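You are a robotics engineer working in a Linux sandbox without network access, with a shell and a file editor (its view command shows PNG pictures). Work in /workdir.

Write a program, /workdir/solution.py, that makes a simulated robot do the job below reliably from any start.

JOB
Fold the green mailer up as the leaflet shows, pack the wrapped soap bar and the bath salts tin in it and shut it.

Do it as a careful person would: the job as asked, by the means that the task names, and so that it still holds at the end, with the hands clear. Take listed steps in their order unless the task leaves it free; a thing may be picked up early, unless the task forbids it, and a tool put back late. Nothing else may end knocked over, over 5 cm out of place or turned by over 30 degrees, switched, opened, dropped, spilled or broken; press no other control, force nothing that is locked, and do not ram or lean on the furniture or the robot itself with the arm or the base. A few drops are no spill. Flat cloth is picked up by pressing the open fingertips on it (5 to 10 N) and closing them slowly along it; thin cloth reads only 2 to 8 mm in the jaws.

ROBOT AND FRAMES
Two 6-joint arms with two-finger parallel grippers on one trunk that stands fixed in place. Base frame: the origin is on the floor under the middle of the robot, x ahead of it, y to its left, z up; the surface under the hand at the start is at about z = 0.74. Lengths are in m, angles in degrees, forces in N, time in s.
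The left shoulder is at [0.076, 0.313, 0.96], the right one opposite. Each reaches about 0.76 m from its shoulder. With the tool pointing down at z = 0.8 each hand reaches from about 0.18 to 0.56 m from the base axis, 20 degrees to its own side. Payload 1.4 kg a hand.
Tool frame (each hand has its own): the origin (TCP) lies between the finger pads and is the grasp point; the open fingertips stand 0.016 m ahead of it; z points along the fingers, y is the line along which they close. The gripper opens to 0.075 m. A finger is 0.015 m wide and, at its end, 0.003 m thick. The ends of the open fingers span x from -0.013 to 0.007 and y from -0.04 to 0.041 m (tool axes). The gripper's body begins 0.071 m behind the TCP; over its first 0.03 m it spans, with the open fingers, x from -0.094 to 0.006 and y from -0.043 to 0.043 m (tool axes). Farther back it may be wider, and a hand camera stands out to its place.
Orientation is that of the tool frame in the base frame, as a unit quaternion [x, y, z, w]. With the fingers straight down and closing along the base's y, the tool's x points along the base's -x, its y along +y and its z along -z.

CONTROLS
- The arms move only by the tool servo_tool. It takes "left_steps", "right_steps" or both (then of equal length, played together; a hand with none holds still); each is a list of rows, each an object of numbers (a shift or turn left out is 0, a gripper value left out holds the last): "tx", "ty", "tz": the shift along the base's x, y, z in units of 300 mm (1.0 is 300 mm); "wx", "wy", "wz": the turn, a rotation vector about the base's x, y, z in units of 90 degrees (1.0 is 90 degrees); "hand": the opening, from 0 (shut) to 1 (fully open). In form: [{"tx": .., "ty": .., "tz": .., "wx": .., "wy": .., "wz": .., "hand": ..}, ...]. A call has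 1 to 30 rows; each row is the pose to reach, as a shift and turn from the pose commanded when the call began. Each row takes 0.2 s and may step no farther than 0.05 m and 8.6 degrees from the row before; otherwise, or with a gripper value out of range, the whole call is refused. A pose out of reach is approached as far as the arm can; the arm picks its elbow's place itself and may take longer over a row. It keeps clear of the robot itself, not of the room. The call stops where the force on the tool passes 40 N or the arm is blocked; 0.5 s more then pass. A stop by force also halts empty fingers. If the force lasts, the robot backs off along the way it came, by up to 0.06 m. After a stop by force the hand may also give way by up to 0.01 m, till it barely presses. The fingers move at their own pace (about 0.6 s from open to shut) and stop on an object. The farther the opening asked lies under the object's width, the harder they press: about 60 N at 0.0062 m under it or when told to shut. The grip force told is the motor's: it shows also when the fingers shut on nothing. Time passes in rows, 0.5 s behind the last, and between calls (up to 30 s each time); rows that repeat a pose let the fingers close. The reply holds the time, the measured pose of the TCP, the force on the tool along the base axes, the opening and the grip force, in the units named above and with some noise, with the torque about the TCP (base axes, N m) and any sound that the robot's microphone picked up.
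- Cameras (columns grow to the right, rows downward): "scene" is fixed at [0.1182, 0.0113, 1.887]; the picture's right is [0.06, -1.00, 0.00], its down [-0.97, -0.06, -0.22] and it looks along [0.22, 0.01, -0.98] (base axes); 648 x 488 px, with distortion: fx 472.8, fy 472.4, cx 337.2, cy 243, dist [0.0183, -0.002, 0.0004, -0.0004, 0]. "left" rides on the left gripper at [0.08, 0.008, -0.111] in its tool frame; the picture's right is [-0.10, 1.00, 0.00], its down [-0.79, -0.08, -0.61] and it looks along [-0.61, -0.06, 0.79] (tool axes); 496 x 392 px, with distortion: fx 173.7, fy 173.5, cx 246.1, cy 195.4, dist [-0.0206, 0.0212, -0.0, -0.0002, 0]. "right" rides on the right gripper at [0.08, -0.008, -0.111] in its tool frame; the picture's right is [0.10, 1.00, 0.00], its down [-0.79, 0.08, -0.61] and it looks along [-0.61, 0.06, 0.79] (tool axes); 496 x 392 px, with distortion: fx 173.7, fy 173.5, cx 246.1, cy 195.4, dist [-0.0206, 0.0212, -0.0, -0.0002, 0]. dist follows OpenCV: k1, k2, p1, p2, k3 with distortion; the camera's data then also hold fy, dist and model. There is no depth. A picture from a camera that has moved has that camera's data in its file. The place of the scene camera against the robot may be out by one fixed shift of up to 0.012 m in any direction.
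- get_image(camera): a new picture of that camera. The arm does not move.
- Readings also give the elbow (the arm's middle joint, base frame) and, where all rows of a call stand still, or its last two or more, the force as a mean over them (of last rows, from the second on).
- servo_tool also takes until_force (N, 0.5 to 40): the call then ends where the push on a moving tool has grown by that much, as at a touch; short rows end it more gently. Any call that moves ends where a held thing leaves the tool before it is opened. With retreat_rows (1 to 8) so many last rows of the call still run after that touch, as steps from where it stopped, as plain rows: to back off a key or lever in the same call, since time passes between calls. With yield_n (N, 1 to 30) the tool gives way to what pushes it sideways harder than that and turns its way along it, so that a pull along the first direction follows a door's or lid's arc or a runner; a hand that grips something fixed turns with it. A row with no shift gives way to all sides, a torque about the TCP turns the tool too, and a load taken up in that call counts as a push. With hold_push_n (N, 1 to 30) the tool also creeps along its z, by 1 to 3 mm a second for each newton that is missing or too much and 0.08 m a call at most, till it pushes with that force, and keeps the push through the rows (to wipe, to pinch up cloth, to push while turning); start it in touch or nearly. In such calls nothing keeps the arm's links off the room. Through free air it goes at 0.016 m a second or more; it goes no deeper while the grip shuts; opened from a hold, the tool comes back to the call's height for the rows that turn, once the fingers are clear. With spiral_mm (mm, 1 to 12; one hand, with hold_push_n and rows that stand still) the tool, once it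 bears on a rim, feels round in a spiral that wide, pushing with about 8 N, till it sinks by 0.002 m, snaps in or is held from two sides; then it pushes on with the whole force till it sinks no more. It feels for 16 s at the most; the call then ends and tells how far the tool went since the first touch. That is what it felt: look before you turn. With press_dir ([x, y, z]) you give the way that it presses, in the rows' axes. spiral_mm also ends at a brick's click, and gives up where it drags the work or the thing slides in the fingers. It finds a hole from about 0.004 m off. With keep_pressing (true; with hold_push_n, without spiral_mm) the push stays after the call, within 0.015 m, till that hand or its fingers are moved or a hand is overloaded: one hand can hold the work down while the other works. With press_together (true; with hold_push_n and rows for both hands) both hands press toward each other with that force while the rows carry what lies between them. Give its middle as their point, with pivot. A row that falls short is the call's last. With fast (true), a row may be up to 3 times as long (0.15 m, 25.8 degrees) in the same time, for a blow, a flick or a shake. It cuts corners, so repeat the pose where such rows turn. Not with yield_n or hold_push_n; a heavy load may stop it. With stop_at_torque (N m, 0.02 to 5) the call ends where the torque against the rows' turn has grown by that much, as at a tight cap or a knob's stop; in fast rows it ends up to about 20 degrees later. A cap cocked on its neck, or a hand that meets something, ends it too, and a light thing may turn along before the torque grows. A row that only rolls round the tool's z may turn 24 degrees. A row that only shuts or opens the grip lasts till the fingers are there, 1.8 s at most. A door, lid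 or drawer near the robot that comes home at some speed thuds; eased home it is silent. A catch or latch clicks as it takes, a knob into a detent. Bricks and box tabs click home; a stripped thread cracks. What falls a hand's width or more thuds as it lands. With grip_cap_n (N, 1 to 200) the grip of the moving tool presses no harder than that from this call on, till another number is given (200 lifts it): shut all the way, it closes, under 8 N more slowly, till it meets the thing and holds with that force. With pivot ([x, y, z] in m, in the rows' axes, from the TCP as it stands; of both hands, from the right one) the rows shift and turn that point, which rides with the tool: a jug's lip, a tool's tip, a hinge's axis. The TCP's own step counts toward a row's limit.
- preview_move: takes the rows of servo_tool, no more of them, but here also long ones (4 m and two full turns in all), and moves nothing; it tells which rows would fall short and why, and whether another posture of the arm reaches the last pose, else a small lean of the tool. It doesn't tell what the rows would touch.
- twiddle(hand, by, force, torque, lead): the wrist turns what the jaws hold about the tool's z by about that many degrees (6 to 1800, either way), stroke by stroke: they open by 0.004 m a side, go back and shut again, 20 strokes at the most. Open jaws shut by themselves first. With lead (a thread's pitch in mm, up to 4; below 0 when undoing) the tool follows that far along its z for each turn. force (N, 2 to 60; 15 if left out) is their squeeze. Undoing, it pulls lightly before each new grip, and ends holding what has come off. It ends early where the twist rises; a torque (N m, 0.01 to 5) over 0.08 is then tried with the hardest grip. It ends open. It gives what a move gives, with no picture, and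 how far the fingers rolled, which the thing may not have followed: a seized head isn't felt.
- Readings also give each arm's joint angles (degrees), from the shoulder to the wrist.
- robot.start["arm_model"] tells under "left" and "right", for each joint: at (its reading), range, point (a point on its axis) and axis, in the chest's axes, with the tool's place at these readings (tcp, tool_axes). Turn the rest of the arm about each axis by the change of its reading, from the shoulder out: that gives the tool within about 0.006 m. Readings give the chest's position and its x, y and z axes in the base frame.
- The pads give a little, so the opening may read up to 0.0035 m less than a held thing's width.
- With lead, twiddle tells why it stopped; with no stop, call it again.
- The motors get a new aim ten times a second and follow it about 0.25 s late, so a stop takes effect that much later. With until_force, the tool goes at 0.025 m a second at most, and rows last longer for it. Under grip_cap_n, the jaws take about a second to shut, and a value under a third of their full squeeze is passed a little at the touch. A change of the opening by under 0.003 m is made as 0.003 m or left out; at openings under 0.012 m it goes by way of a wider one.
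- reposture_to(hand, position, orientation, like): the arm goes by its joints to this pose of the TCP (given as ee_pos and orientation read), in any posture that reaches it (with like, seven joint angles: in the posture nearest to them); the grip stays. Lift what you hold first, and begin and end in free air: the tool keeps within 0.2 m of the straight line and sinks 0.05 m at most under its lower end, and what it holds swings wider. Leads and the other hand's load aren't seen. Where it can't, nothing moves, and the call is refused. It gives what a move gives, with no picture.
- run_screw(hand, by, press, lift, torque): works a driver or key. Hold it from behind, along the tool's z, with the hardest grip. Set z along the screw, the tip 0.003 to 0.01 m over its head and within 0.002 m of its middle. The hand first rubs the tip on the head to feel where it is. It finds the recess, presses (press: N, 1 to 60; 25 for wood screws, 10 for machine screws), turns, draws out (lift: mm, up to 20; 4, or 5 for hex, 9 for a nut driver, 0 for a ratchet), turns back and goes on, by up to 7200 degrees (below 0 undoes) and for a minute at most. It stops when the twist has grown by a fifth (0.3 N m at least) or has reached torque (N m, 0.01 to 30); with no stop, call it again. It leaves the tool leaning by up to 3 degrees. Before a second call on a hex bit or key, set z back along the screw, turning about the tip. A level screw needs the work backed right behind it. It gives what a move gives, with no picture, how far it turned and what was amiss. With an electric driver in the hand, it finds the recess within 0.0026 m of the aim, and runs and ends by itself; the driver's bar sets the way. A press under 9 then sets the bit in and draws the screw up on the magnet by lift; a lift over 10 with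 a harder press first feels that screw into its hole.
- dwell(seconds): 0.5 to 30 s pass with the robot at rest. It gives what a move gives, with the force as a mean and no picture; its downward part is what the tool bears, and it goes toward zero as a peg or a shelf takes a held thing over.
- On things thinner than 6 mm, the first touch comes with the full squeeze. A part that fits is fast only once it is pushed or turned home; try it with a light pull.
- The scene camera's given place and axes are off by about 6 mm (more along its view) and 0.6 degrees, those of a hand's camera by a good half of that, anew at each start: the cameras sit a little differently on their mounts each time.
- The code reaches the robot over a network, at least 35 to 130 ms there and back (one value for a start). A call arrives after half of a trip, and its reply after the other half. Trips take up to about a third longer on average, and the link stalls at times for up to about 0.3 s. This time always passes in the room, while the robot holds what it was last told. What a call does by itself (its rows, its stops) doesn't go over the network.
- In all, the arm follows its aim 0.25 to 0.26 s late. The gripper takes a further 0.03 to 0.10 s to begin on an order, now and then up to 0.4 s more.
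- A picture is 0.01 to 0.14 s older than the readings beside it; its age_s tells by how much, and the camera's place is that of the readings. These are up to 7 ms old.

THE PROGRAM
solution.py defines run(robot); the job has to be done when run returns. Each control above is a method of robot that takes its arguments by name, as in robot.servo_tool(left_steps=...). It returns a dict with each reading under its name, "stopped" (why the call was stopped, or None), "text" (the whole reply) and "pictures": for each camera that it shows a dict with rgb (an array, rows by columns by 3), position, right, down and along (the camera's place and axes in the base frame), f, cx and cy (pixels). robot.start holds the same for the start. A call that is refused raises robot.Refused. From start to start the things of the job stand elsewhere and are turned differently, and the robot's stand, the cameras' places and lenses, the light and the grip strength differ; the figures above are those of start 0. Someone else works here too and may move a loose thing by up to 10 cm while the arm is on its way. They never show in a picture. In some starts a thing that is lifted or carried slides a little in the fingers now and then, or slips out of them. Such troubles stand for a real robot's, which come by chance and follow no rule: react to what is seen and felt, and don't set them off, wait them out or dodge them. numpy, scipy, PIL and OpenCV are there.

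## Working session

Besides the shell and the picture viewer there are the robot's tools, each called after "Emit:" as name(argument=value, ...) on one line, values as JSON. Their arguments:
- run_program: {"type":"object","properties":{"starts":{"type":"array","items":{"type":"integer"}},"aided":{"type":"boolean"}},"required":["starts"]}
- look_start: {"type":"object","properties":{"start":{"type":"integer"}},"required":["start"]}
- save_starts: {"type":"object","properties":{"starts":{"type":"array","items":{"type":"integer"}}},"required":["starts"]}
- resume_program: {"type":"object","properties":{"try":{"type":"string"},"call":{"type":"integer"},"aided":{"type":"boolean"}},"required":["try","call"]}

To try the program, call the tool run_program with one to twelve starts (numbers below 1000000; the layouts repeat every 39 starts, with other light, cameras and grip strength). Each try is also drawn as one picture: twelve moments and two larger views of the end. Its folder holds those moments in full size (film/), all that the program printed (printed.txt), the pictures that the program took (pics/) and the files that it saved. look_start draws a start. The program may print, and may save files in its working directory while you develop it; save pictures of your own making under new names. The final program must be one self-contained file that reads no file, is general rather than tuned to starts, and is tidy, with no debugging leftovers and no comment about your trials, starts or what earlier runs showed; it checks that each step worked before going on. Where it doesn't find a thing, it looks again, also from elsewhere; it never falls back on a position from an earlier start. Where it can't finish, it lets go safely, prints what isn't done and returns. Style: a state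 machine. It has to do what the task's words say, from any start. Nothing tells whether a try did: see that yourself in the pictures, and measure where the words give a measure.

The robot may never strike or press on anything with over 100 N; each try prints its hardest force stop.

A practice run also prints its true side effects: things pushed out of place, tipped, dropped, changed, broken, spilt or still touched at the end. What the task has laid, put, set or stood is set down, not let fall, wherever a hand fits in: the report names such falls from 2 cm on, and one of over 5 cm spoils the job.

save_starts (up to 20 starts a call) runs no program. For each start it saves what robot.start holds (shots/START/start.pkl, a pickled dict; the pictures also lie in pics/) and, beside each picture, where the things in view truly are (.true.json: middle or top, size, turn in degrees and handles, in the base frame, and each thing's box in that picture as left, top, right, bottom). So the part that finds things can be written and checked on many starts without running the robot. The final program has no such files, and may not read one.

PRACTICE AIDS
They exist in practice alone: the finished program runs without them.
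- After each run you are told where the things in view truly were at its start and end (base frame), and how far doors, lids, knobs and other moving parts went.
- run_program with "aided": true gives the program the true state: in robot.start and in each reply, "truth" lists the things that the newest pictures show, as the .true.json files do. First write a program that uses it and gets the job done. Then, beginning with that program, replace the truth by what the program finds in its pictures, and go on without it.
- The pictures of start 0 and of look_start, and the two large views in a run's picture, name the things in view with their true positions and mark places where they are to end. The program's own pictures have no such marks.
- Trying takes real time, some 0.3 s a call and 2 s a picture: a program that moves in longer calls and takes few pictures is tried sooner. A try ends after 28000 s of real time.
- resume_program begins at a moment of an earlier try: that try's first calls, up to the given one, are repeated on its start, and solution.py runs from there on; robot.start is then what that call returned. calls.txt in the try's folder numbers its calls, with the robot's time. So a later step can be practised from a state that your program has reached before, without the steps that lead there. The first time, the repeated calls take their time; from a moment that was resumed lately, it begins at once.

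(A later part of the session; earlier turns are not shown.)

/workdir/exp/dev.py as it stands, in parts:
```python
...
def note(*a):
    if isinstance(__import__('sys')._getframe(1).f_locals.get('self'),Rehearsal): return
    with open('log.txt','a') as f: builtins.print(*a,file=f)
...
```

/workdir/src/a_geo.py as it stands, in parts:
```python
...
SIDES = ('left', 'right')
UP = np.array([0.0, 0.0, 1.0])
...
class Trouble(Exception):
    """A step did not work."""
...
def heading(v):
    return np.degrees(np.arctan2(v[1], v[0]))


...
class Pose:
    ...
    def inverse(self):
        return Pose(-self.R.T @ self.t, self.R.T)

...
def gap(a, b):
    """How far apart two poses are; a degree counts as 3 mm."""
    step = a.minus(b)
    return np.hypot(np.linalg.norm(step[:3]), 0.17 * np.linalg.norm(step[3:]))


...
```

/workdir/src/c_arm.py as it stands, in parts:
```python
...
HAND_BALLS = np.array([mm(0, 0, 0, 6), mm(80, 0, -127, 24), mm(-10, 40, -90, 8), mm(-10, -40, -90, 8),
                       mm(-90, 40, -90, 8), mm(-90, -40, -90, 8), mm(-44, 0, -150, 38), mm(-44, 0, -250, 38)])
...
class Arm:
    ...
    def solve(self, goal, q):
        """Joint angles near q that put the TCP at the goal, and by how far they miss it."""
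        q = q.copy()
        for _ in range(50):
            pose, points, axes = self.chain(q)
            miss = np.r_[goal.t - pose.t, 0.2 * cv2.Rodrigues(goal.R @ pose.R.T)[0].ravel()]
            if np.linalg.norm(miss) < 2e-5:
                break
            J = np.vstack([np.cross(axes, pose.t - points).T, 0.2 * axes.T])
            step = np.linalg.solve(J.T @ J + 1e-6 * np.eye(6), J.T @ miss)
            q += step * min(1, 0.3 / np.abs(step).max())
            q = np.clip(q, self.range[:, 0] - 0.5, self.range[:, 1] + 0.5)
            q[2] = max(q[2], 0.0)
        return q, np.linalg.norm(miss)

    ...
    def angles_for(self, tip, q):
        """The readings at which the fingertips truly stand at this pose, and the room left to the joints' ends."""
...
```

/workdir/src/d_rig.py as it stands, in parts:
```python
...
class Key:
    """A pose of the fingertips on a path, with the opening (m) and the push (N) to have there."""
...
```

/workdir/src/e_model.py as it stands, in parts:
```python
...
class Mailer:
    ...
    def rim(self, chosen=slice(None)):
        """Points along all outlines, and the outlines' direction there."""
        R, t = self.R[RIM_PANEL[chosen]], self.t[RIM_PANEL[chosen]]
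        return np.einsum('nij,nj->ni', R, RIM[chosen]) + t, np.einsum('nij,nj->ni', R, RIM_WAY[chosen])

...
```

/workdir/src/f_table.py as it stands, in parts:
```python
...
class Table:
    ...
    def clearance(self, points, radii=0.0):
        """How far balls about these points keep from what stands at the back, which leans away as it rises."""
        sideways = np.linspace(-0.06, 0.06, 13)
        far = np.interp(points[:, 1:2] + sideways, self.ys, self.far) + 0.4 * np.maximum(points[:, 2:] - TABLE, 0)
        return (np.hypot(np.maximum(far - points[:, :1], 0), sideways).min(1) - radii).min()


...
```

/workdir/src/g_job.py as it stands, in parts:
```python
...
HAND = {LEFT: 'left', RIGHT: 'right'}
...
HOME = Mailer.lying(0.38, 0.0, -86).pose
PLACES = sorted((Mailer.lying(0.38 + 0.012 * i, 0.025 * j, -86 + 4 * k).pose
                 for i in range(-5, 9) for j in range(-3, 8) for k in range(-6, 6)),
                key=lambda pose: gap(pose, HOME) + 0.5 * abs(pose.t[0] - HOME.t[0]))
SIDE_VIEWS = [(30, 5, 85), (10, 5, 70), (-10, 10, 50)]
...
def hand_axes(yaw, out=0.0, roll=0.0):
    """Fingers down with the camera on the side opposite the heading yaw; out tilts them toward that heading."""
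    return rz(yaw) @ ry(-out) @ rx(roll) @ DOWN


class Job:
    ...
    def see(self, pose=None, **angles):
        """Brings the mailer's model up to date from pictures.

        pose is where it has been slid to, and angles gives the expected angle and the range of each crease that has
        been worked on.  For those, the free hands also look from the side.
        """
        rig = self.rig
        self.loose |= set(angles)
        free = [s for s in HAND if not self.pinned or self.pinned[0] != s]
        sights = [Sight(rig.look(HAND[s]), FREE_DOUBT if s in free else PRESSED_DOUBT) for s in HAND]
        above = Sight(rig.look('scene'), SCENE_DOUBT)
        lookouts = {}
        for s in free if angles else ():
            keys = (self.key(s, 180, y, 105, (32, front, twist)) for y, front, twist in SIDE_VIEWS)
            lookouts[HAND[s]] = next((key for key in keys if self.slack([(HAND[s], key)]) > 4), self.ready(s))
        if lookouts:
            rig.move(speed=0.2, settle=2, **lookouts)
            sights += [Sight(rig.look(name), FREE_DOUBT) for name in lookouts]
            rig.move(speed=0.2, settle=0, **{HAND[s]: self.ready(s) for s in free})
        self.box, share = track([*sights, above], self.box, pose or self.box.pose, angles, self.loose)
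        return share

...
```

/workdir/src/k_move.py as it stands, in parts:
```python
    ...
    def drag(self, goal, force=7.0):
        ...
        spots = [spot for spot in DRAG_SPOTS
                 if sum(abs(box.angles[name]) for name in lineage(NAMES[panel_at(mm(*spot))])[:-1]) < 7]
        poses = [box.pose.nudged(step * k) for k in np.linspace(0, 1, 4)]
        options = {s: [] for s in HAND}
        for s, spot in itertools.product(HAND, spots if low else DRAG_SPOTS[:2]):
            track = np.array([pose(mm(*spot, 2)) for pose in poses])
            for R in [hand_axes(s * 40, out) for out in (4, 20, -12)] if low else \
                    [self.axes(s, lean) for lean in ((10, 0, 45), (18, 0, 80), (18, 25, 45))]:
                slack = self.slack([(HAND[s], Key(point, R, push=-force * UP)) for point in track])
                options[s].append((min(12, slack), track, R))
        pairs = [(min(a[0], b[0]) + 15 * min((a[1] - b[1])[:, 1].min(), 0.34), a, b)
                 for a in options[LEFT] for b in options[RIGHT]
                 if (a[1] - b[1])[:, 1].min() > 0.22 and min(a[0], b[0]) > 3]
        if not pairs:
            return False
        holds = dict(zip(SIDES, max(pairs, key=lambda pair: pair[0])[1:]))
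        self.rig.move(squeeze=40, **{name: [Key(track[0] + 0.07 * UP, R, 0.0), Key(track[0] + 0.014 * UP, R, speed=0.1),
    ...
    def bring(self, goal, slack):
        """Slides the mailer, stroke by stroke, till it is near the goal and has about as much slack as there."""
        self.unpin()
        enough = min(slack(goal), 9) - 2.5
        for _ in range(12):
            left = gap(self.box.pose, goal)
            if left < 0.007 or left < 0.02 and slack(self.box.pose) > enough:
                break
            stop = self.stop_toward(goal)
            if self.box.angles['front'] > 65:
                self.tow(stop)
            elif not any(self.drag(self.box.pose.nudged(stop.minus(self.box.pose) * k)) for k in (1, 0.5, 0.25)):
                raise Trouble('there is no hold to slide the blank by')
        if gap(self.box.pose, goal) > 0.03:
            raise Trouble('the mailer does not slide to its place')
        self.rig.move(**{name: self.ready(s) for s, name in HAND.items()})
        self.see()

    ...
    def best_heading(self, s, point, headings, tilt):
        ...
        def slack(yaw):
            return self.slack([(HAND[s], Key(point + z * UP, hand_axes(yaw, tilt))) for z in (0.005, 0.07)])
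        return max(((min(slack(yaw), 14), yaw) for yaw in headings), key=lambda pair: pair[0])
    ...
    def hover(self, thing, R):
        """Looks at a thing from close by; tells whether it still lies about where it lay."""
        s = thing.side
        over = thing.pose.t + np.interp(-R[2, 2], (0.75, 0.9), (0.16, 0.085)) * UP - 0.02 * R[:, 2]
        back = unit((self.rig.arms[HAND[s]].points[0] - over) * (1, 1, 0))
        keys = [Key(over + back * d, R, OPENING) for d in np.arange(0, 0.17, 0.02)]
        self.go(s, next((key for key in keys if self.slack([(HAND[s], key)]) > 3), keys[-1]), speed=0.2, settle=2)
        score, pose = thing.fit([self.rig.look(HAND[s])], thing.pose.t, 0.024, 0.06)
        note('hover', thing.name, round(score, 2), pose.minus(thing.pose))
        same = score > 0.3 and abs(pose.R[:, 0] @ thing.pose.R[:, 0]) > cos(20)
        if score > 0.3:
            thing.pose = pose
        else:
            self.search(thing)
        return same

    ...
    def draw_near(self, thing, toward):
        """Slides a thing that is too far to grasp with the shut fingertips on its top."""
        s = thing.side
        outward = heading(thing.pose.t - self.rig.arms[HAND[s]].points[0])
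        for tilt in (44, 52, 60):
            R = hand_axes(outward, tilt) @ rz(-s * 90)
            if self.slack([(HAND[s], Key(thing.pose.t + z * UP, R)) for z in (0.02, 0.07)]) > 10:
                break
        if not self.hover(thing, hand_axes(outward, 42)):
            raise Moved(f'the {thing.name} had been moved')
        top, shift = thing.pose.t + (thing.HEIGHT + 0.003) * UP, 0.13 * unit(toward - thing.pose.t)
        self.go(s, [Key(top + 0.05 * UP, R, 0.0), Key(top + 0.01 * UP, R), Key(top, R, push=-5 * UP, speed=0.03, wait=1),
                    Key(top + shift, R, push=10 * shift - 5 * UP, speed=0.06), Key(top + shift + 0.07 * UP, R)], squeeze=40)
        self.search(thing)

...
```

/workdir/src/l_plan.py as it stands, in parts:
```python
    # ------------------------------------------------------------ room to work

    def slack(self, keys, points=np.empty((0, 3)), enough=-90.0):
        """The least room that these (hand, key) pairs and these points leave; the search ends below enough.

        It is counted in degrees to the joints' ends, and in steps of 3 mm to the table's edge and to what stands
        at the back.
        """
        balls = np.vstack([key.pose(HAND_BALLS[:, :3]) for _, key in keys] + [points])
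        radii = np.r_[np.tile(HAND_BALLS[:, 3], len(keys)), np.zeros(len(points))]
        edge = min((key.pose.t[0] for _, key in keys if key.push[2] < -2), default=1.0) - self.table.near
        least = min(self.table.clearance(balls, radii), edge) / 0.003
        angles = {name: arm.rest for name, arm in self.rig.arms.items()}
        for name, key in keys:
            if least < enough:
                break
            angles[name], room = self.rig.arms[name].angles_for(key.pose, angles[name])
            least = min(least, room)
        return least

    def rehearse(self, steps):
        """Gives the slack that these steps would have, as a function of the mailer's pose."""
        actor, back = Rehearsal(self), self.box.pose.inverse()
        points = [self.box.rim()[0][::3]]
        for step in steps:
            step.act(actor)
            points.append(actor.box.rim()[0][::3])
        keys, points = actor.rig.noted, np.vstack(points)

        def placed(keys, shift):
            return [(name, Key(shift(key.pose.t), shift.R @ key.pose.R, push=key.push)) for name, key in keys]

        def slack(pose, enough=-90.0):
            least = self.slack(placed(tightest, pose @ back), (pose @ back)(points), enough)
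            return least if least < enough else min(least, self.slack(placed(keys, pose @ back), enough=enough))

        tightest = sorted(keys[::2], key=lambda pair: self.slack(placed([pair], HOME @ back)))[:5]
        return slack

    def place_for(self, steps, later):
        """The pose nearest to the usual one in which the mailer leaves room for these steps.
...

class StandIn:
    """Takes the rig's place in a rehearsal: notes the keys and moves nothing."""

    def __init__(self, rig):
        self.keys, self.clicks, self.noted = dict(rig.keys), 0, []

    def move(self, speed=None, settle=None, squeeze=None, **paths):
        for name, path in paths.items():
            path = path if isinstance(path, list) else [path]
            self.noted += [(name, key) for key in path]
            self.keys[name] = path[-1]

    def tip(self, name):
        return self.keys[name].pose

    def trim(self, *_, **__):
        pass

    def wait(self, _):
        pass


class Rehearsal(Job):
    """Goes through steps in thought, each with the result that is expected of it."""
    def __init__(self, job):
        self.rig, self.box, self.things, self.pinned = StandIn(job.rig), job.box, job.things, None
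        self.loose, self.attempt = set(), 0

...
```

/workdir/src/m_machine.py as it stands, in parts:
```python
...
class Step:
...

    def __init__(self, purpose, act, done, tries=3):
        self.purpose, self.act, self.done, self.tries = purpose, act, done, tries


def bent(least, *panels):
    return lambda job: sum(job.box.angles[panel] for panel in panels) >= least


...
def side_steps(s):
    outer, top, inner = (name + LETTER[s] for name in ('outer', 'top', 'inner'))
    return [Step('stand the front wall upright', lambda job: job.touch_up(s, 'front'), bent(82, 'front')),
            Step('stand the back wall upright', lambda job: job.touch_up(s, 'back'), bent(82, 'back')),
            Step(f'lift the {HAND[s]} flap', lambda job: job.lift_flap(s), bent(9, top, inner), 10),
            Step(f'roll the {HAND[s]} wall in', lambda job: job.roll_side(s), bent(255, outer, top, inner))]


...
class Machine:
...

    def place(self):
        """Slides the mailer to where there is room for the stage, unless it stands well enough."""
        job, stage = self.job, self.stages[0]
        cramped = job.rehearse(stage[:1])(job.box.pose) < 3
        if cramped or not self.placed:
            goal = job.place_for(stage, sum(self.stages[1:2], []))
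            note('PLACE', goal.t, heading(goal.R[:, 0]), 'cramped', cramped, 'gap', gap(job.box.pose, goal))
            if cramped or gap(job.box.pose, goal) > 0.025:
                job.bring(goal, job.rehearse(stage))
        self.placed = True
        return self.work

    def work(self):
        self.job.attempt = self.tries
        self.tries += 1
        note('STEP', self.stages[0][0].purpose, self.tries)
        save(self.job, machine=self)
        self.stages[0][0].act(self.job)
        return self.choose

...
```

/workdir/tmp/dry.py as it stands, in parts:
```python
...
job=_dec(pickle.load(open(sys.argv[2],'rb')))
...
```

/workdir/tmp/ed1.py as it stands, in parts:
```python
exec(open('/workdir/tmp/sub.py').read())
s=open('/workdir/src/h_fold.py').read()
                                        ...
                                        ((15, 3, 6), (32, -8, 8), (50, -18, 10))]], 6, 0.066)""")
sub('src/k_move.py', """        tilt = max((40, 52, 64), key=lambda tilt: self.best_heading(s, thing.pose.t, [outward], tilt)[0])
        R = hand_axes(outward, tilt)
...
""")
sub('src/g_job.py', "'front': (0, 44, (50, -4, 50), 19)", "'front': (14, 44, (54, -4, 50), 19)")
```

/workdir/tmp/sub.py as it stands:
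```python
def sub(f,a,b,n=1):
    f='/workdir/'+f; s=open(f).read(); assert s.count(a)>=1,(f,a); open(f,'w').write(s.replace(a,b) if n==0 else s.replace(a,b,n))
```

```bash
cd /workdir && python3 - <<'E'
exec(open('/workdir/tmp/sub.py').read())
s=open('src/l_plan.py').read()
b=s.index("class StandIn")
s='''
    # ------------------------------------------------------------ room to work

    def slack(self, s, *keys):
        """The least room that these keys leave to a hand.

        It is counted in degrees to the joints' ends, and in steps of 3 mm to the table's edge and to what stands
        at the back.
        """
        arm, rooms = self.rig.arms[HAND[s]], []
        for key in keys:
            edge = key.pose.t[0] - self.table.near if key.push[2] < -2 else 1.0
            rooms += [min(self.table.clearance(key.pose(HAND_BALLS[:, :3]), HAND_BALLS[:, 3]), edge) / 0.003,
                      arm.angles_for(key.pose, arm.rest)[1]]
        return min(rooms)

    def rehearse(self, steps):
        """Gives the slack that these steps would have, as a function of the mailer's pose and of the least that matters."""
        actor, back = Rehearsal(self), self.box.pose.inverse()
        points = [self.box.rim()[0][::3]]
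        for step in steps:
            step.act(actor)
            points.append(actor.box.rim()[0][::3])
        points = back(np.vstack(points))
        keys = [(s, back @ key.pose, key.push) for s in HAND for key in actor.rig.noted[HAND[s]]]

        def slack(pose, enough=-90.0):
            least = 90.0
            for i, (s, local, push) in enumerate(keys):
                least = min(least, self.slack(s, Key(pose(local.t), pose.R @ local.R, push=push)))
                if least < enough:
                    keys.insert(0, keys.pop(i))           # the likeliest to rule out the next pose too
                    return least
            return min(least, self.table.clearance(pose(points)) / 0.003)
        return slack

    def place_for(self, steps):
        """A pose of the mailer that leaves room for these steps and is near the usual one; and the slack there."""
        slack, best, merit = self.rehearse(steps), (None, -90.0), -10.0
        for pose in PLACES:
            enough = max(merit + 40 * gap(pose, HOME), 2.0)
            if enough >= AMPLE:
                break
            if pose.t[0] > self.table.near + 0.05 and (room := slack(pose, enough)) > enough:
                best, merit = (pose, room), min(room, AMPLE) - 40 * gap(pose, HOME)
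        return best


'''+s[b:]
s=s.replace("self.keys, self.clicks, self.noted = dict(rig.keys), 0, []","self.keys, self.clicks, self.noted = dict(rig.keys), 0, {name: [] for name in SIDES}")
s=s.replace("            self.noted += [(name, key) for key in path]\n","""            for key in path:
                if not any(gap(key.pose, other.pose) < 0.008 and key.push[2] > other.push[2] - 2
                           for other in self.noted[name][-3:]):
                    self.noted[name].append(key)
""")
open('src/l_plan.py','w').write(s)
sub('src/g_job.py',"key=lambda pose: gap(pose, HOME) + 0.5 * abs(pose.t[0] - HOME.t[0]))","key=lambda pose: gap(pose, HOME))\nAMPLE = 10.0                  # slack beyond this is of no further use")
sub('src/g_job.py',"self.slack([(HAND[s], key)]) > 4","self.slack(s, key) > 4")
sub('src/k_move.py',"self.slack([(HAND[s], Key(point, R, push=-force * UP)) for point in track])","self.slack(s, *[Key(point, R, push=-force * UP) for point in track])")
sub('src/k_move.py',"self.slack([(HAND[s], Key(point + z * UP, hand_axes(yaw, tilt))) for z in (0.005, 0.07)])","self.slack(s, *[Key(point + z * UP, hand_axes(yaw, tilt)) for z in (0.005, 0.07)])")
sub('src/k_move.py',"self.slack([(HAND[s], key)]) > 3","self.slack(s, key) > 3")
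sub('src/k_move.py',"self.slack([(HAND[s], Key(thing.pose.t + z * UP, R)) for z in (0.02, 0.07)])","self.slack(s, *[Key(thing.pose.t + z * UP, R) for z in (0.02, 0.07)])")
sub('src/k_move.py',"enough = min(slack(goal), 9) - 2.5","enough = min(slack(goal), AMPLE) - 3")
sub('src/c_arm.py',"for _ in range(50):","for _ in range(25):")
s=open('src/m_machine.py').read()
a=s.index("    def place(self):"); b=s.index("    def work(self):")
s=s[:a]+'''    def place(self):
        """Slides the mailer to where there is room for the stage, or for its first steps, unless it stands well enough."""
        job, (step, *rest) = self.job, self.stages[0]
        if self.placed and job.rehearse([step])(job.box.pose) > 2:
            return self.work
        rest = [later for later in rest if later.usual]
        for count in dict.fromkeys((len(rest), len(rest) // 2, 0)):
            goal, room = job.place_for([step, *rest[:count]])
            if goal:
                slack = job.rehearse([step, *rest[:count]])
                note('PLACE', goal.t, round(heading(goal.R[:, 0])), count, len(rest), 'room', round(room), 'here', round(slack(job.box.pose)), 'gap', round(gap(job.box.pose, goal), 3))
                if gap(job.box.pose, goal) > 0.04 or slack(job.box.pose) < min(room, AMPLE) - 3:
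                    job.bring(goal, slack)
                self.placed = True
                return self.work
        raise Trouble(f'there is no room on the table to {step.purpose}')

'''+s[b:]
s=s.replace("""    def __init__(self, purpose, act, done, tries=3):
        self.purpose, self.act, self.done, self.tries = purpose, act, done, tries""","""    def __init__(self, purpose, act, done, tries=3, usual=True):
        self.purpose, self.act, self.done, self.tries, self.usual = purpose, act, done, tries, usual""")
s=s.replace("bent(82, 'front'))","bent(82, 'front'), usual=False)").replace("bent(82, 'back'))","bent(82, 'back'), usual=False)")
open('src/m_machine.py','w').write(s)
E
grep -n "def clearance" -A14 src/f_table.py
export OMP_NUM_THREADS=1 OPENBLAS_NUM_THREADS=1 && (timeout 400 python3 -u tmp/drym.py 5 q > tmp/d5.txt 2>&1 & timeout 400 python3 -u tmp/drym.py 1 q > tmp/d1.txt 2>&1; wait); for f in tmp/d5.txt tmp/d1.txt; do grep -v "^drag" $f | cut -c1-170 | awk '!s[substr($0,1,40)]++' | head -24; echo; done
```

```text
63:    def clearance(self, points, radii=0.0):
64-        """How far balls about these points keep from what stands at the back, which leans away as it rises."""
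65-        sideways = np.linspace(-0.06, 0.06, 13)
66-        far = np.interp(points[:, 1:2] + sideways, self.ys, self.far) + 0.4 * np.maximum(points[:, 2:] - TABLE, 0)
67-        return (np.hypot(np.maximum(far - points[:, :1], 0), sideways).min(1) - radii).min()
68-
69-
70-class Thing:
71-    """The soap bar, known by the brown band on its top, or the round purple tin."""
72-    HEIGHT = 0.018
73-
74-    def __init__(self, name, side, width):
75-        self.name, self.side, self.width, self.round = name, side, width, name == 'tin'
76-        self.shape = np.array([rz(a) @ vec(width / 2, 0, 0) for a in range(0, 360, 20)] if self.round else
77-                              [vec(0.035 * x, width / 2 * y, 0) for x, y in ((1, 1), (-1, 1), (-1, -1), (1, -1))])
time 0
PLACE [0.38  0.    0.741] -86 0 0 room 14 here 0 gap 0.178
PLACE [0.344 0.05  0.741] -82 1 1 room 10 here -90 gap 0.063
PLACE [ 0.392 -0.075  0.741] -102 8 8 room 8 here -23 gap 0.146
PLACE [0.368 0.125 0.741] -94 4 4 room 10 here -3 gap 0.189
roll_side:1389 r rows 9 room 30@0 arm 27@4 !!! earBR5@8 earFR5@4
roll_side:1387 l rows 4 room 46@0 arm 25@3 !!! earFL4@2 earBL5@3 wingL6@3
roll_side:1389 l rows 9 room 18@8 arm 28@0 !!! earBL5@8 earFL5@3
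roll_side:1401 l rows 11 room 18@0 arm 18@4 !!! 
PLACE [0.356 0.    0.741] -94 2 2 room 9 here -90 gap 0.126
tow:1602 l rows 14 room 31@0 arm 29@12 !!! front4@13
tow:1606 l rows 19 room 43@18 arm 26@4 !!! 
PLACE [0.38  0.    0.741] -86 3 3 room 18 here 9 gap 0.034
tuck_in:1529 r rows 8 room 45@7 arm 28@7 !!! tuck-1@5 lid5@7
tuck_in:1532 r rows 5 room 40@4 arm 29@0 !!! tuck-1@1 lid-1@3
Done: the mailer is folded, packed and shut.
time 583 cpu 82

time 0
PLACE [0.428 0.    0.741] -90 0 0 room 10 here -90 gap 0.09
PLACE [0.38  0.05  0.741] -74 1 1 room 9 here -90 gap 0.084
PLACE [0.38  0.    0.741] -86 8 8 room 12 here -11 gap 0.061
TROUBLE there is no hold to slide the blank by
Not done: fold the front wall up, fold the left ears in, fold the right ears in, stand the front wall upright, stand the back wall upright, lift the right flap, roll the 
GIVE UP there is no hold to slide the blank by
time 298 cpu 57
```

```bash
cd /workdir && wc -l src/*.py && cat src/a_geo.py src/c_arm.py src/d_rig.py
```

```text
   120 src/a_geo.py
    62 src/b_cam.py
   114 src/c_arm.py
   148 src/d_rig.py
   137 src/e_model.py
   153 src/f_see.py
   130 src/f_table.py
   132 src/f_track.py
   136 src/g_job.py
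   144 src/h_fold.py
   138 src/i_walls.py
   126 src/j_lid.py
   224 src/k_move.py
    91 src/l_plan.py
   145 src/m_machine.py
  2000 total
import itertools
import re

import numpy as np
import cv2
from scipy.ndimage import median_filter, minimum_filter1d
from scipy.optimize import least_squares
from scipy.spatial.transform import Rotation

TABLE = 0.740                 # height of the table top
CARD = 0.002                  # thickness of the board
SIDES = ('left', 'right')
UP = np.array([0.0, 0.0, 1.0])
DOWN = np.diag([-1.0, 1.0, -1.0])      # fingers straight down, camera toward the robot


class Trouble(Exception):
    """A step did not work."""


class Moved(Trouble):
    """A loose thing is not where it should be."""


# ---------------------------------------------------------------- geometry

def vec(*a):
    return np.array(a, float)


def mm(*a):
    return np.array(a, float) / 1000


def unit(v):
    return np.asarray(v, float) / (np.linalg.norm(v) + 1e-12)


def skew(a):
    return np.array([[0, -a[2], a[1]], [a[2], 0, -a[0]], [-a[1], a[0], 0]], float)


def spin(w):
    """Rotation matrix of a rotation vector."""
    return cv2.Rodrigues(np.asarray(w, float))[0]


def rotvec(R):
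    return Rotation.from_matrix(R).as_rotvec()


def turn(axis, degrees):
    return spin(unit(axis) * np.radians(degrees))


def rx(degrees):
    return turn((1, 0, 0), degrees)


def ry(degrees):
    return turn((0, 1, 0), degrees)


def rz(degrees):
    return turn((0, 0, 1), degrees)


def wrap(degrees):
    return (degrees + 180) % 360 - 180


def heading(v):
    return np.degrees(np.arctan2(v[1], v[0]))


def aim(z, x):
    """The tool's axes with the fingers along z and the camera side toward x."""
    z = unit(z)
    x = unit(np.asarray(x, float) - z * np.dot(x, z))
    return np.column_stack([x, np.cross(z, x), z])


class Pose:
    """A rigid transform; pose @ pose chains them, pose(points) maps points."""

    def __init__(self, t=(0, 0, 0), R=None):
        self.t = np.array(t, float)
        self.R = np.eye(3) if R is None else R

    def __matmul__(self, other):
        return Pose(self.R @ other.t + self.t, self.R @ other.R)

    def __call__(self, points):
        return points @ self.R.T + self.t

    def inverse(self):
        return Pose(-self.R.T @ self.t, self.R.T)

    def nudged(self, x):
        """Shifted by x[:3] and turned about its origin by x[3:], in the outer axes."""
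        return Pose(self.t + x[:3], spin(x[3:]) @ self.R)

    def minus(self, other):
        return np.r_[self.t - other.t, rotvec(self.R @ other.R.T)]


def gap(a, b):
    """How far apart two poses are; a degree counts as 3 mm."""
    step = a.minus(b)
    return np.hypot(np.linalg.norm(step[:3]), 0.17 * np.linalg.norm(step[3:]))


def sin(degrees):
    return np.sin(np.radians(degrees))


def cos(degrees):
    return np.cos(np.radians(degrees))


# ---------------------------------------------------------------- the arms

JOINTS = [0, 1, 3, 4, 5, 6]                       # the joints that exist, of the seven that are read
STIFFNESS = vec(80, 80, 80, 10, 10, 10)           # N m per radian
PLAY = np.radians([0.15, 0.04, 0.0, 0.05, 0.15, 0.13])
TIP = Pose(mm(0, 0, 16))                          # the end of the fingers, from the TCP
OPENING = 0.075
BODY_FRONT, BODY_TOP = 0.172, 0.852               # the robot's own platform, which the hands keep clear of
HAND_BALLS = np.array([mm(0, 0, 0, 6), mm(80, 0, -127, 24), mm(-10, 40, -90, 8), mm(-10, -40, -90, 8),
                       mm(-90, 40, -90, 8), mm(-90, -40, -90, 8), mm(-44, 0, -150, 38), mm(-44, 0, -250, 38)])
FINGERS = np.array([mm(x, side * np.interp(z, (0, 20, 40, 55), (2.5, 8, 15, 24)), -z)       # their skin, when shut
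                    for z in range(0, 56, 2) for side in (-1, 1)
                    for x in np.linspace(np.interp(z, (0, 20, 40, 55), (-7, -26, -47, -72)), 6, 12)])


class Arm:
    """One arm's kinematics, and the difference between where it is read to be and where it is."""

    def __init__(self, name, start):
        model, chest = start['arm_model'][name], np.array(start['chest position'])
        self.name = name
        self.side = 1 if name == 'left' else -1
        self.at = np.radians(model['at'])[JOINTS]
        self.range = np.radians(model['range'])[JOINTS]
        self.points = np.array(model['point'])[JOINTS] + chest
        self.axes = np.array([unit(a) for a in np.array(model['axis'])[JOINTS]])
        self.cross = [skew(a) for a in self.axes]
        self.cross2 = [K @ K for K in self.cross]
        self.tcp = Pose(np.array(model['tcp']) + chest,
                        Rotation.from_matrix(np.transpose(model['tool_axes'])).as_matrix())
        self.ordered = self.reading(start)
        self.q = self.solve(self.ordered, self.at)[0]
        self.told_mount = self.ordered.inverse() @ View(start['pictures'][name], name).told
        self.lag = np.zeros(6)
        self.errors = np.zeros(16)                # joint zeros, camera mount, sag
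        self.tip_in_camera = self.told_mount.inverse() @ TIP
        self.rest = self.solve(Pose((0.33, self.side * 0.18, 0.86), DOWN), self.q)[0]

    def reading(self, reply):
        return Pose(reply[self.name + '_ee_pos'], Rotation.from_quat(reply[self.name + '_orientation']).as_matrix())

    def chain(self, q):
        """The TCP's pose, and each joint's point and axis."""
        R, t, points, axes = np.eye(3), np.zeros(3), np.zeros((6, 3)), np.zeros((6, 3))
        sines, cosines = np.sin(q - self.at), np.cos(q - self.at)
        for i in range(6):
            points[i], axes[i] = R @ self.points[i] + t, R @ self.axes[i]
            R = R @ (np.eye(3) + sines[i] * self.cross[i] + (1 - cosines[i]) * self.cross2[i])
            t = points[i] - R @ self.points[i]
        return Pose(t, R) @ self.tcp, points, axes

    def solve(self, goal, q):
        """Joint angles near q that put the TCP at the goal, and by how far they miss it."""
        q = q.copy()
        for _ in range(25):
            pose, points, axes = self.chain(q)
            miss = np.r_[goal.t - pose.t, 0.2 * cv2.Rodrigues(goal.R @ pose.R.T)[0].ravel()]
            if np.linalg.norm(miss) < 2e-5:
                break
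            J = np.vstack([np.cross(axes, pose.t - points).T, 0.2 * axes.T])
            step = np.linalg.solve(J.T @ J + 1e-6 * np.eye(6), J.T @ miss)
            q += step * min(1, 0.3 / np.abs(step).max())
            q = np.clip(q, self.range[:, 0] - 0.5, self.range[:, 1] + 0.5)
            q[2] = max(q[2], 0.0)
        return q, np.linalg.norm(miss)

    def weight(self, q):
        """The share of a full load that gravity puts on each joint."""
        pose, points, axes = self.chain(q)
        centres = np.array([(points[1] + points[2]) / 2, (points[2] + points[3]) / 2, points[4], pose(mm(-45, 0, -100))])
        masses = vec(1.5, 1.0, 0.7, 0.6)
        torque = [axes[j] @ np.cross(masses[k:] @ (centres[k:] - points[j]), -9.8 * UP)
                  for j, k in enumerate((0, 0, 1, 2, 3, 3))]
        return np.array(torque) / vec(1, 6, 4, 1, 1, 1)

    def slack(self, q, errors):
        """True joint angles less those that are read."""
        return errors[:6] + self.weight(q) * np.r_[0, np.radians([0.15, 0.8, 0.4, 0.8]) + errors[12:], 0]

    def mount(self, errors):
        return self.told_mount.nudged(errors[6:12])

    def camera_pose(self, q, lag, errors=None):
        errors = self.errors if errors is None else errors
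        return self.chain(q + self.slack(q, errors) - PLAY * lag)[0] @ self.mount(errors)

    def tip_pose(self, q=None):
        """Where the fingertips truly are."""
        return self.camera_pose(self.q if q is None else q, self.lag) @ self.tip_in_camera

    def angles_for(self, tip, q):
        """The readings at which the fingertips truly stand at this pose, and the room left to the joints' ends."""
        goal = tip @ (self.mount(self.errors) @ self.tip_in_camera).inverse()
        true, miss = self.solve(goal, q + self.errors[:6])
        q = true - self.slack(true, self.errors)
        room = np.degrees(np.minimum(q - self.range[:, 0], self.range[:, 1] - q).min())
        room = min(room, (np.degrees(q[2]) - 10) / 2.5)                  # a straight elbow pushes badly
        balls = tip(HAND_BALLS[:, :3]) - HAND_BALLS[:, 3:]
        clear = np.maximum(balls[:, 0] - BODY_FRONT, balls[:, 2] - BODY_TOP).min()
        return q, (min(room, clear * 1000) if miss < 1e-3 else -90.0)

    def order_for(self, q, lag):
        """The order that leaves the joints at q, when each comes there in the sense of lag."""
        load = self.weight(q)
        friction = vec(0.30, 0.27, 0.0, 0.48, 0.58, 0.58) + vec(0, 0.58, 0.63, 0.25, 0.9, 0) * np.abs(load)
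        droop = vec(0, 0.06, 0.04, 0.3, 1.1, 0) * load
        return q + np.radians(friction * lag - droop)

    def give(self, q, force):
        """The joint orders beyond the arm's place that make the fingertips push with this force."""
        pose, points, axes = self.chain(q)
        return np.cross(axes, pose(TIP.t) - points) @ force / STIFFNESS


# ---------------------------------------------------------------- moving

class Key:
    """A pose of the fingertips on a path, with the opening (m) and the push (N) to have there."""

    def __init__(self, t, R, grip=None, push=(0, 0, 0), wait=0, speed=None):
        self.pose = Pose(t, R)
        self.grip, self.push, self.wait, self.speed = grip, np.array(push, float), wait, speed


class Rig:
    """Both arms, moved by the true place of their fingertips, and the cameras."""

    def __init__(self, robot):
        self.robot = robot
        self.reply = robot.start
        self.arms = {name: Arm(name, robot.start) for name in SIDES}
        self.keys = {name: self.here(name) for name in SIDES}
        self.scene_pose = View(robot.start['pictures']['scene'], 'scene').told
        self.gains = {}
        self.clicks = 0
        self.astray = set()

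    def tip(self, name):
        return self.arms[name].tip_pose()

    def here(self, name):
        pose = self.tip(name)
        return Key(pose.t, pose.R)

    def width(self, name):
        return self.reply[name + '_width']

    def look(self, name):
        reply = self.robot.get_image(camera=name)
        self.clicks += reply['text'].lower().count('click')
        view = View(reply['pictures'][name], name, self.gains.get(name, 1.0))
        if name == 'scene':
            view.pose = self.scene_pose
        else:
            arm = self.arms[name]
            view.q, view.lag = arm.solve(view.told @ arm.told_mount.inverse(), arm.q)[0], arm.lag.copy()
            view.pose = arm.camera_pose(view.q, view.lag)
        return view

    def rows(self, paths, speed):
        """The paths cut into rows of 0.2 s: for each hand a list of (pose, grip, push)."""
        rows = {name: [] for name in paths}
        last = {name: self.keys[name] for name in paths}
        for i in range(max(len(path) for path in paths.values())):
            keys = {name: path[min(i, len(path) - 1)] for name, path in paths.items()}
            steps = {name: keys[name].pose.minus(last[name].pose) for name in paths}
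            pace = 0.2 * min(key.speed or speed for key in keys.values())
            count = max(max(np.linalg.norm(s[:3]) / pace, np.linalg.norm(s[3:]) / min(0.12, 8 * pace))
                        for s in steps.values())
            count, wait = max(1, int(np.ceil(count))), max(key.wait for key in keys.values())
            for name, key in keys.items():
                for k in [*range(1, count + 1), *[count] * wait]:
                    share = k / count
                    rows[name].append((last[name].pose.nudged(steps[name] * share), key.grip,
                                       last[name].push + (key.push - last[name].push) * share))
            last = keys
        return rows

    def orders(self, name, rows):
        """TCP orders for these rows, with the joints' friction and the push allowed for."""
        arm = self.arms[name]
        q, lag, orders = arm.q, arm.lag.copy(), []
        for pose, grip, push in rows:
            new, room = arm.angles_for(pose, q)
            if room < 1.5:
                raise Trouble(f'the {name} hand cannot reach {np.round(pose.t, 3)}')
            moving = np.abs(new - q) > 3e-4
            lag = np.where(moving, np.sign(new - q), lag)
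            q = np.where(moving, new, q)
            orders.append((arm.chain(arm.order_for(new, lag) + arm.give(new, push))[0], grip))
        arm.lag = lag
        return orders

    def move(self, speed=0.15, settle=1, squeeze=None, **paths):
        """Takes the hands through their keys together; squeeze (N) caps their grip from now on."""
        paths = {name: path if isinstance(path, list) else [path] for name, path in paths.items()}
        rows = self.rows(paths, speed)
        orders = {name: self.orders(name, r + r[-1:] * settle) for name, r in rows.items()}
        for name, path in paths.items():
            self.keys[name] = path[-1]
        self.send(orders, {'grip_cap_n': squeeze} if squeeze else {})

    def trim(self, name, ways=np.eye(3), tolerance=0.0015, most=0.012):
        """Orders the hand beyond its last key, along these directions, till the fingertips have got there."""
        key, extra = self.keys[name], np.zeros(3)
        for _ in range(3):
            miss = (ways @ (key.pose.t - self.tip(name).t)) @ ways
            if np.linalg.norm(miss) < tolerance:
                break
            extra += 0.8 * miss
            extra *= min(1, most / np.linalg.norm(extra))
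            self.move(**{name: Key(key.pose.t + extra, key.pose.R, push=key.push)})

    def wait(self, seconds):
        self.take(self.robot.dwell(seconds=seconds))

    def send(self, orders, options):
        split = {name: [] for name in orders}
        last = {name: self.arms[name].ordered for name in orders}
        for row in zip(*orders.values()):
            steps = [pose.minus(last[name]) for name, (pose, _) in zip(orders, row)]
            count = int(max(max(np.linalg.norm(s[:3]) / 0.048, np.linalg.norm(s[3:]) / 0.145) for s in steps)) + 1
            for name, step, (pose, grip) in zip(orders, steps, row):
                split[name] += [(last[name].nudged(step * k / count), grip) for k in range(1, count + 1)]
                last[name] = pose
        total = len(next(iter(split.values())))
        for first in range(0, total, 30):
            call = dict(options)
            for name, rows in split.items():
                arm, steps = self.arms[name], []
                for pose, grip in rows[first:first + 30]:
                    step = pose.minus(arm.ordered) / np.repeat([0.3, np.pi / 2], 3)
                    steps.append(dict(zip(('tx', 'ty', 'tz', 'wx', 'wy', 'wz'), map(float, step))))
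                    if grip is not None:
                        steps[-1]['hand'] = float(np.clip(grip / OPENING, 0, 1))
                call[name + '_steps'] = steps
                arm.ordered = pose
            self.take(self.robot.servo_tool(**call))
            short = re.search(r'out of reach[^:]*: rows? (\d+)', self.reply['text'])
            if self.reply['stopped'] or short:
                for name, rows in split.items():
                    arm = self.arms[name]
                    arm.ordered = rows[first + int(short[1]) - 1][0] if short else arm.reading(self.reply)
                    self.keys[name] = self.here(name)
                    self.astray.add(name)
                raise Trouble(f"a move was stopped: {self.reply['stopped'] or 'out of reach'}")

    def realign(self, name):
        """In free air: makes the hand's standing order certain again after a move that was cut short."""
        if name in self.astray:
            goal = self.arms[name].ordered
            self.take(self.robot.reposture_to(hand=name, position=goal.t.tolist(), like=self.reply[name + '_joint angles'],
                                              orientation=Rotation.from_matrix(goal.R).as_quat().tolist()))
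            self.astray.remove(name)

    def take(self, reply):
        self.reply = reply
        self.clicks += reply['text'].lower().count('click')
        for arm in self.arms.values():
            arm.q = arm.solve(arm.reading(reply), np.radians(reply[arm.name + '_joint angles'])[JOINTS])[0]
```

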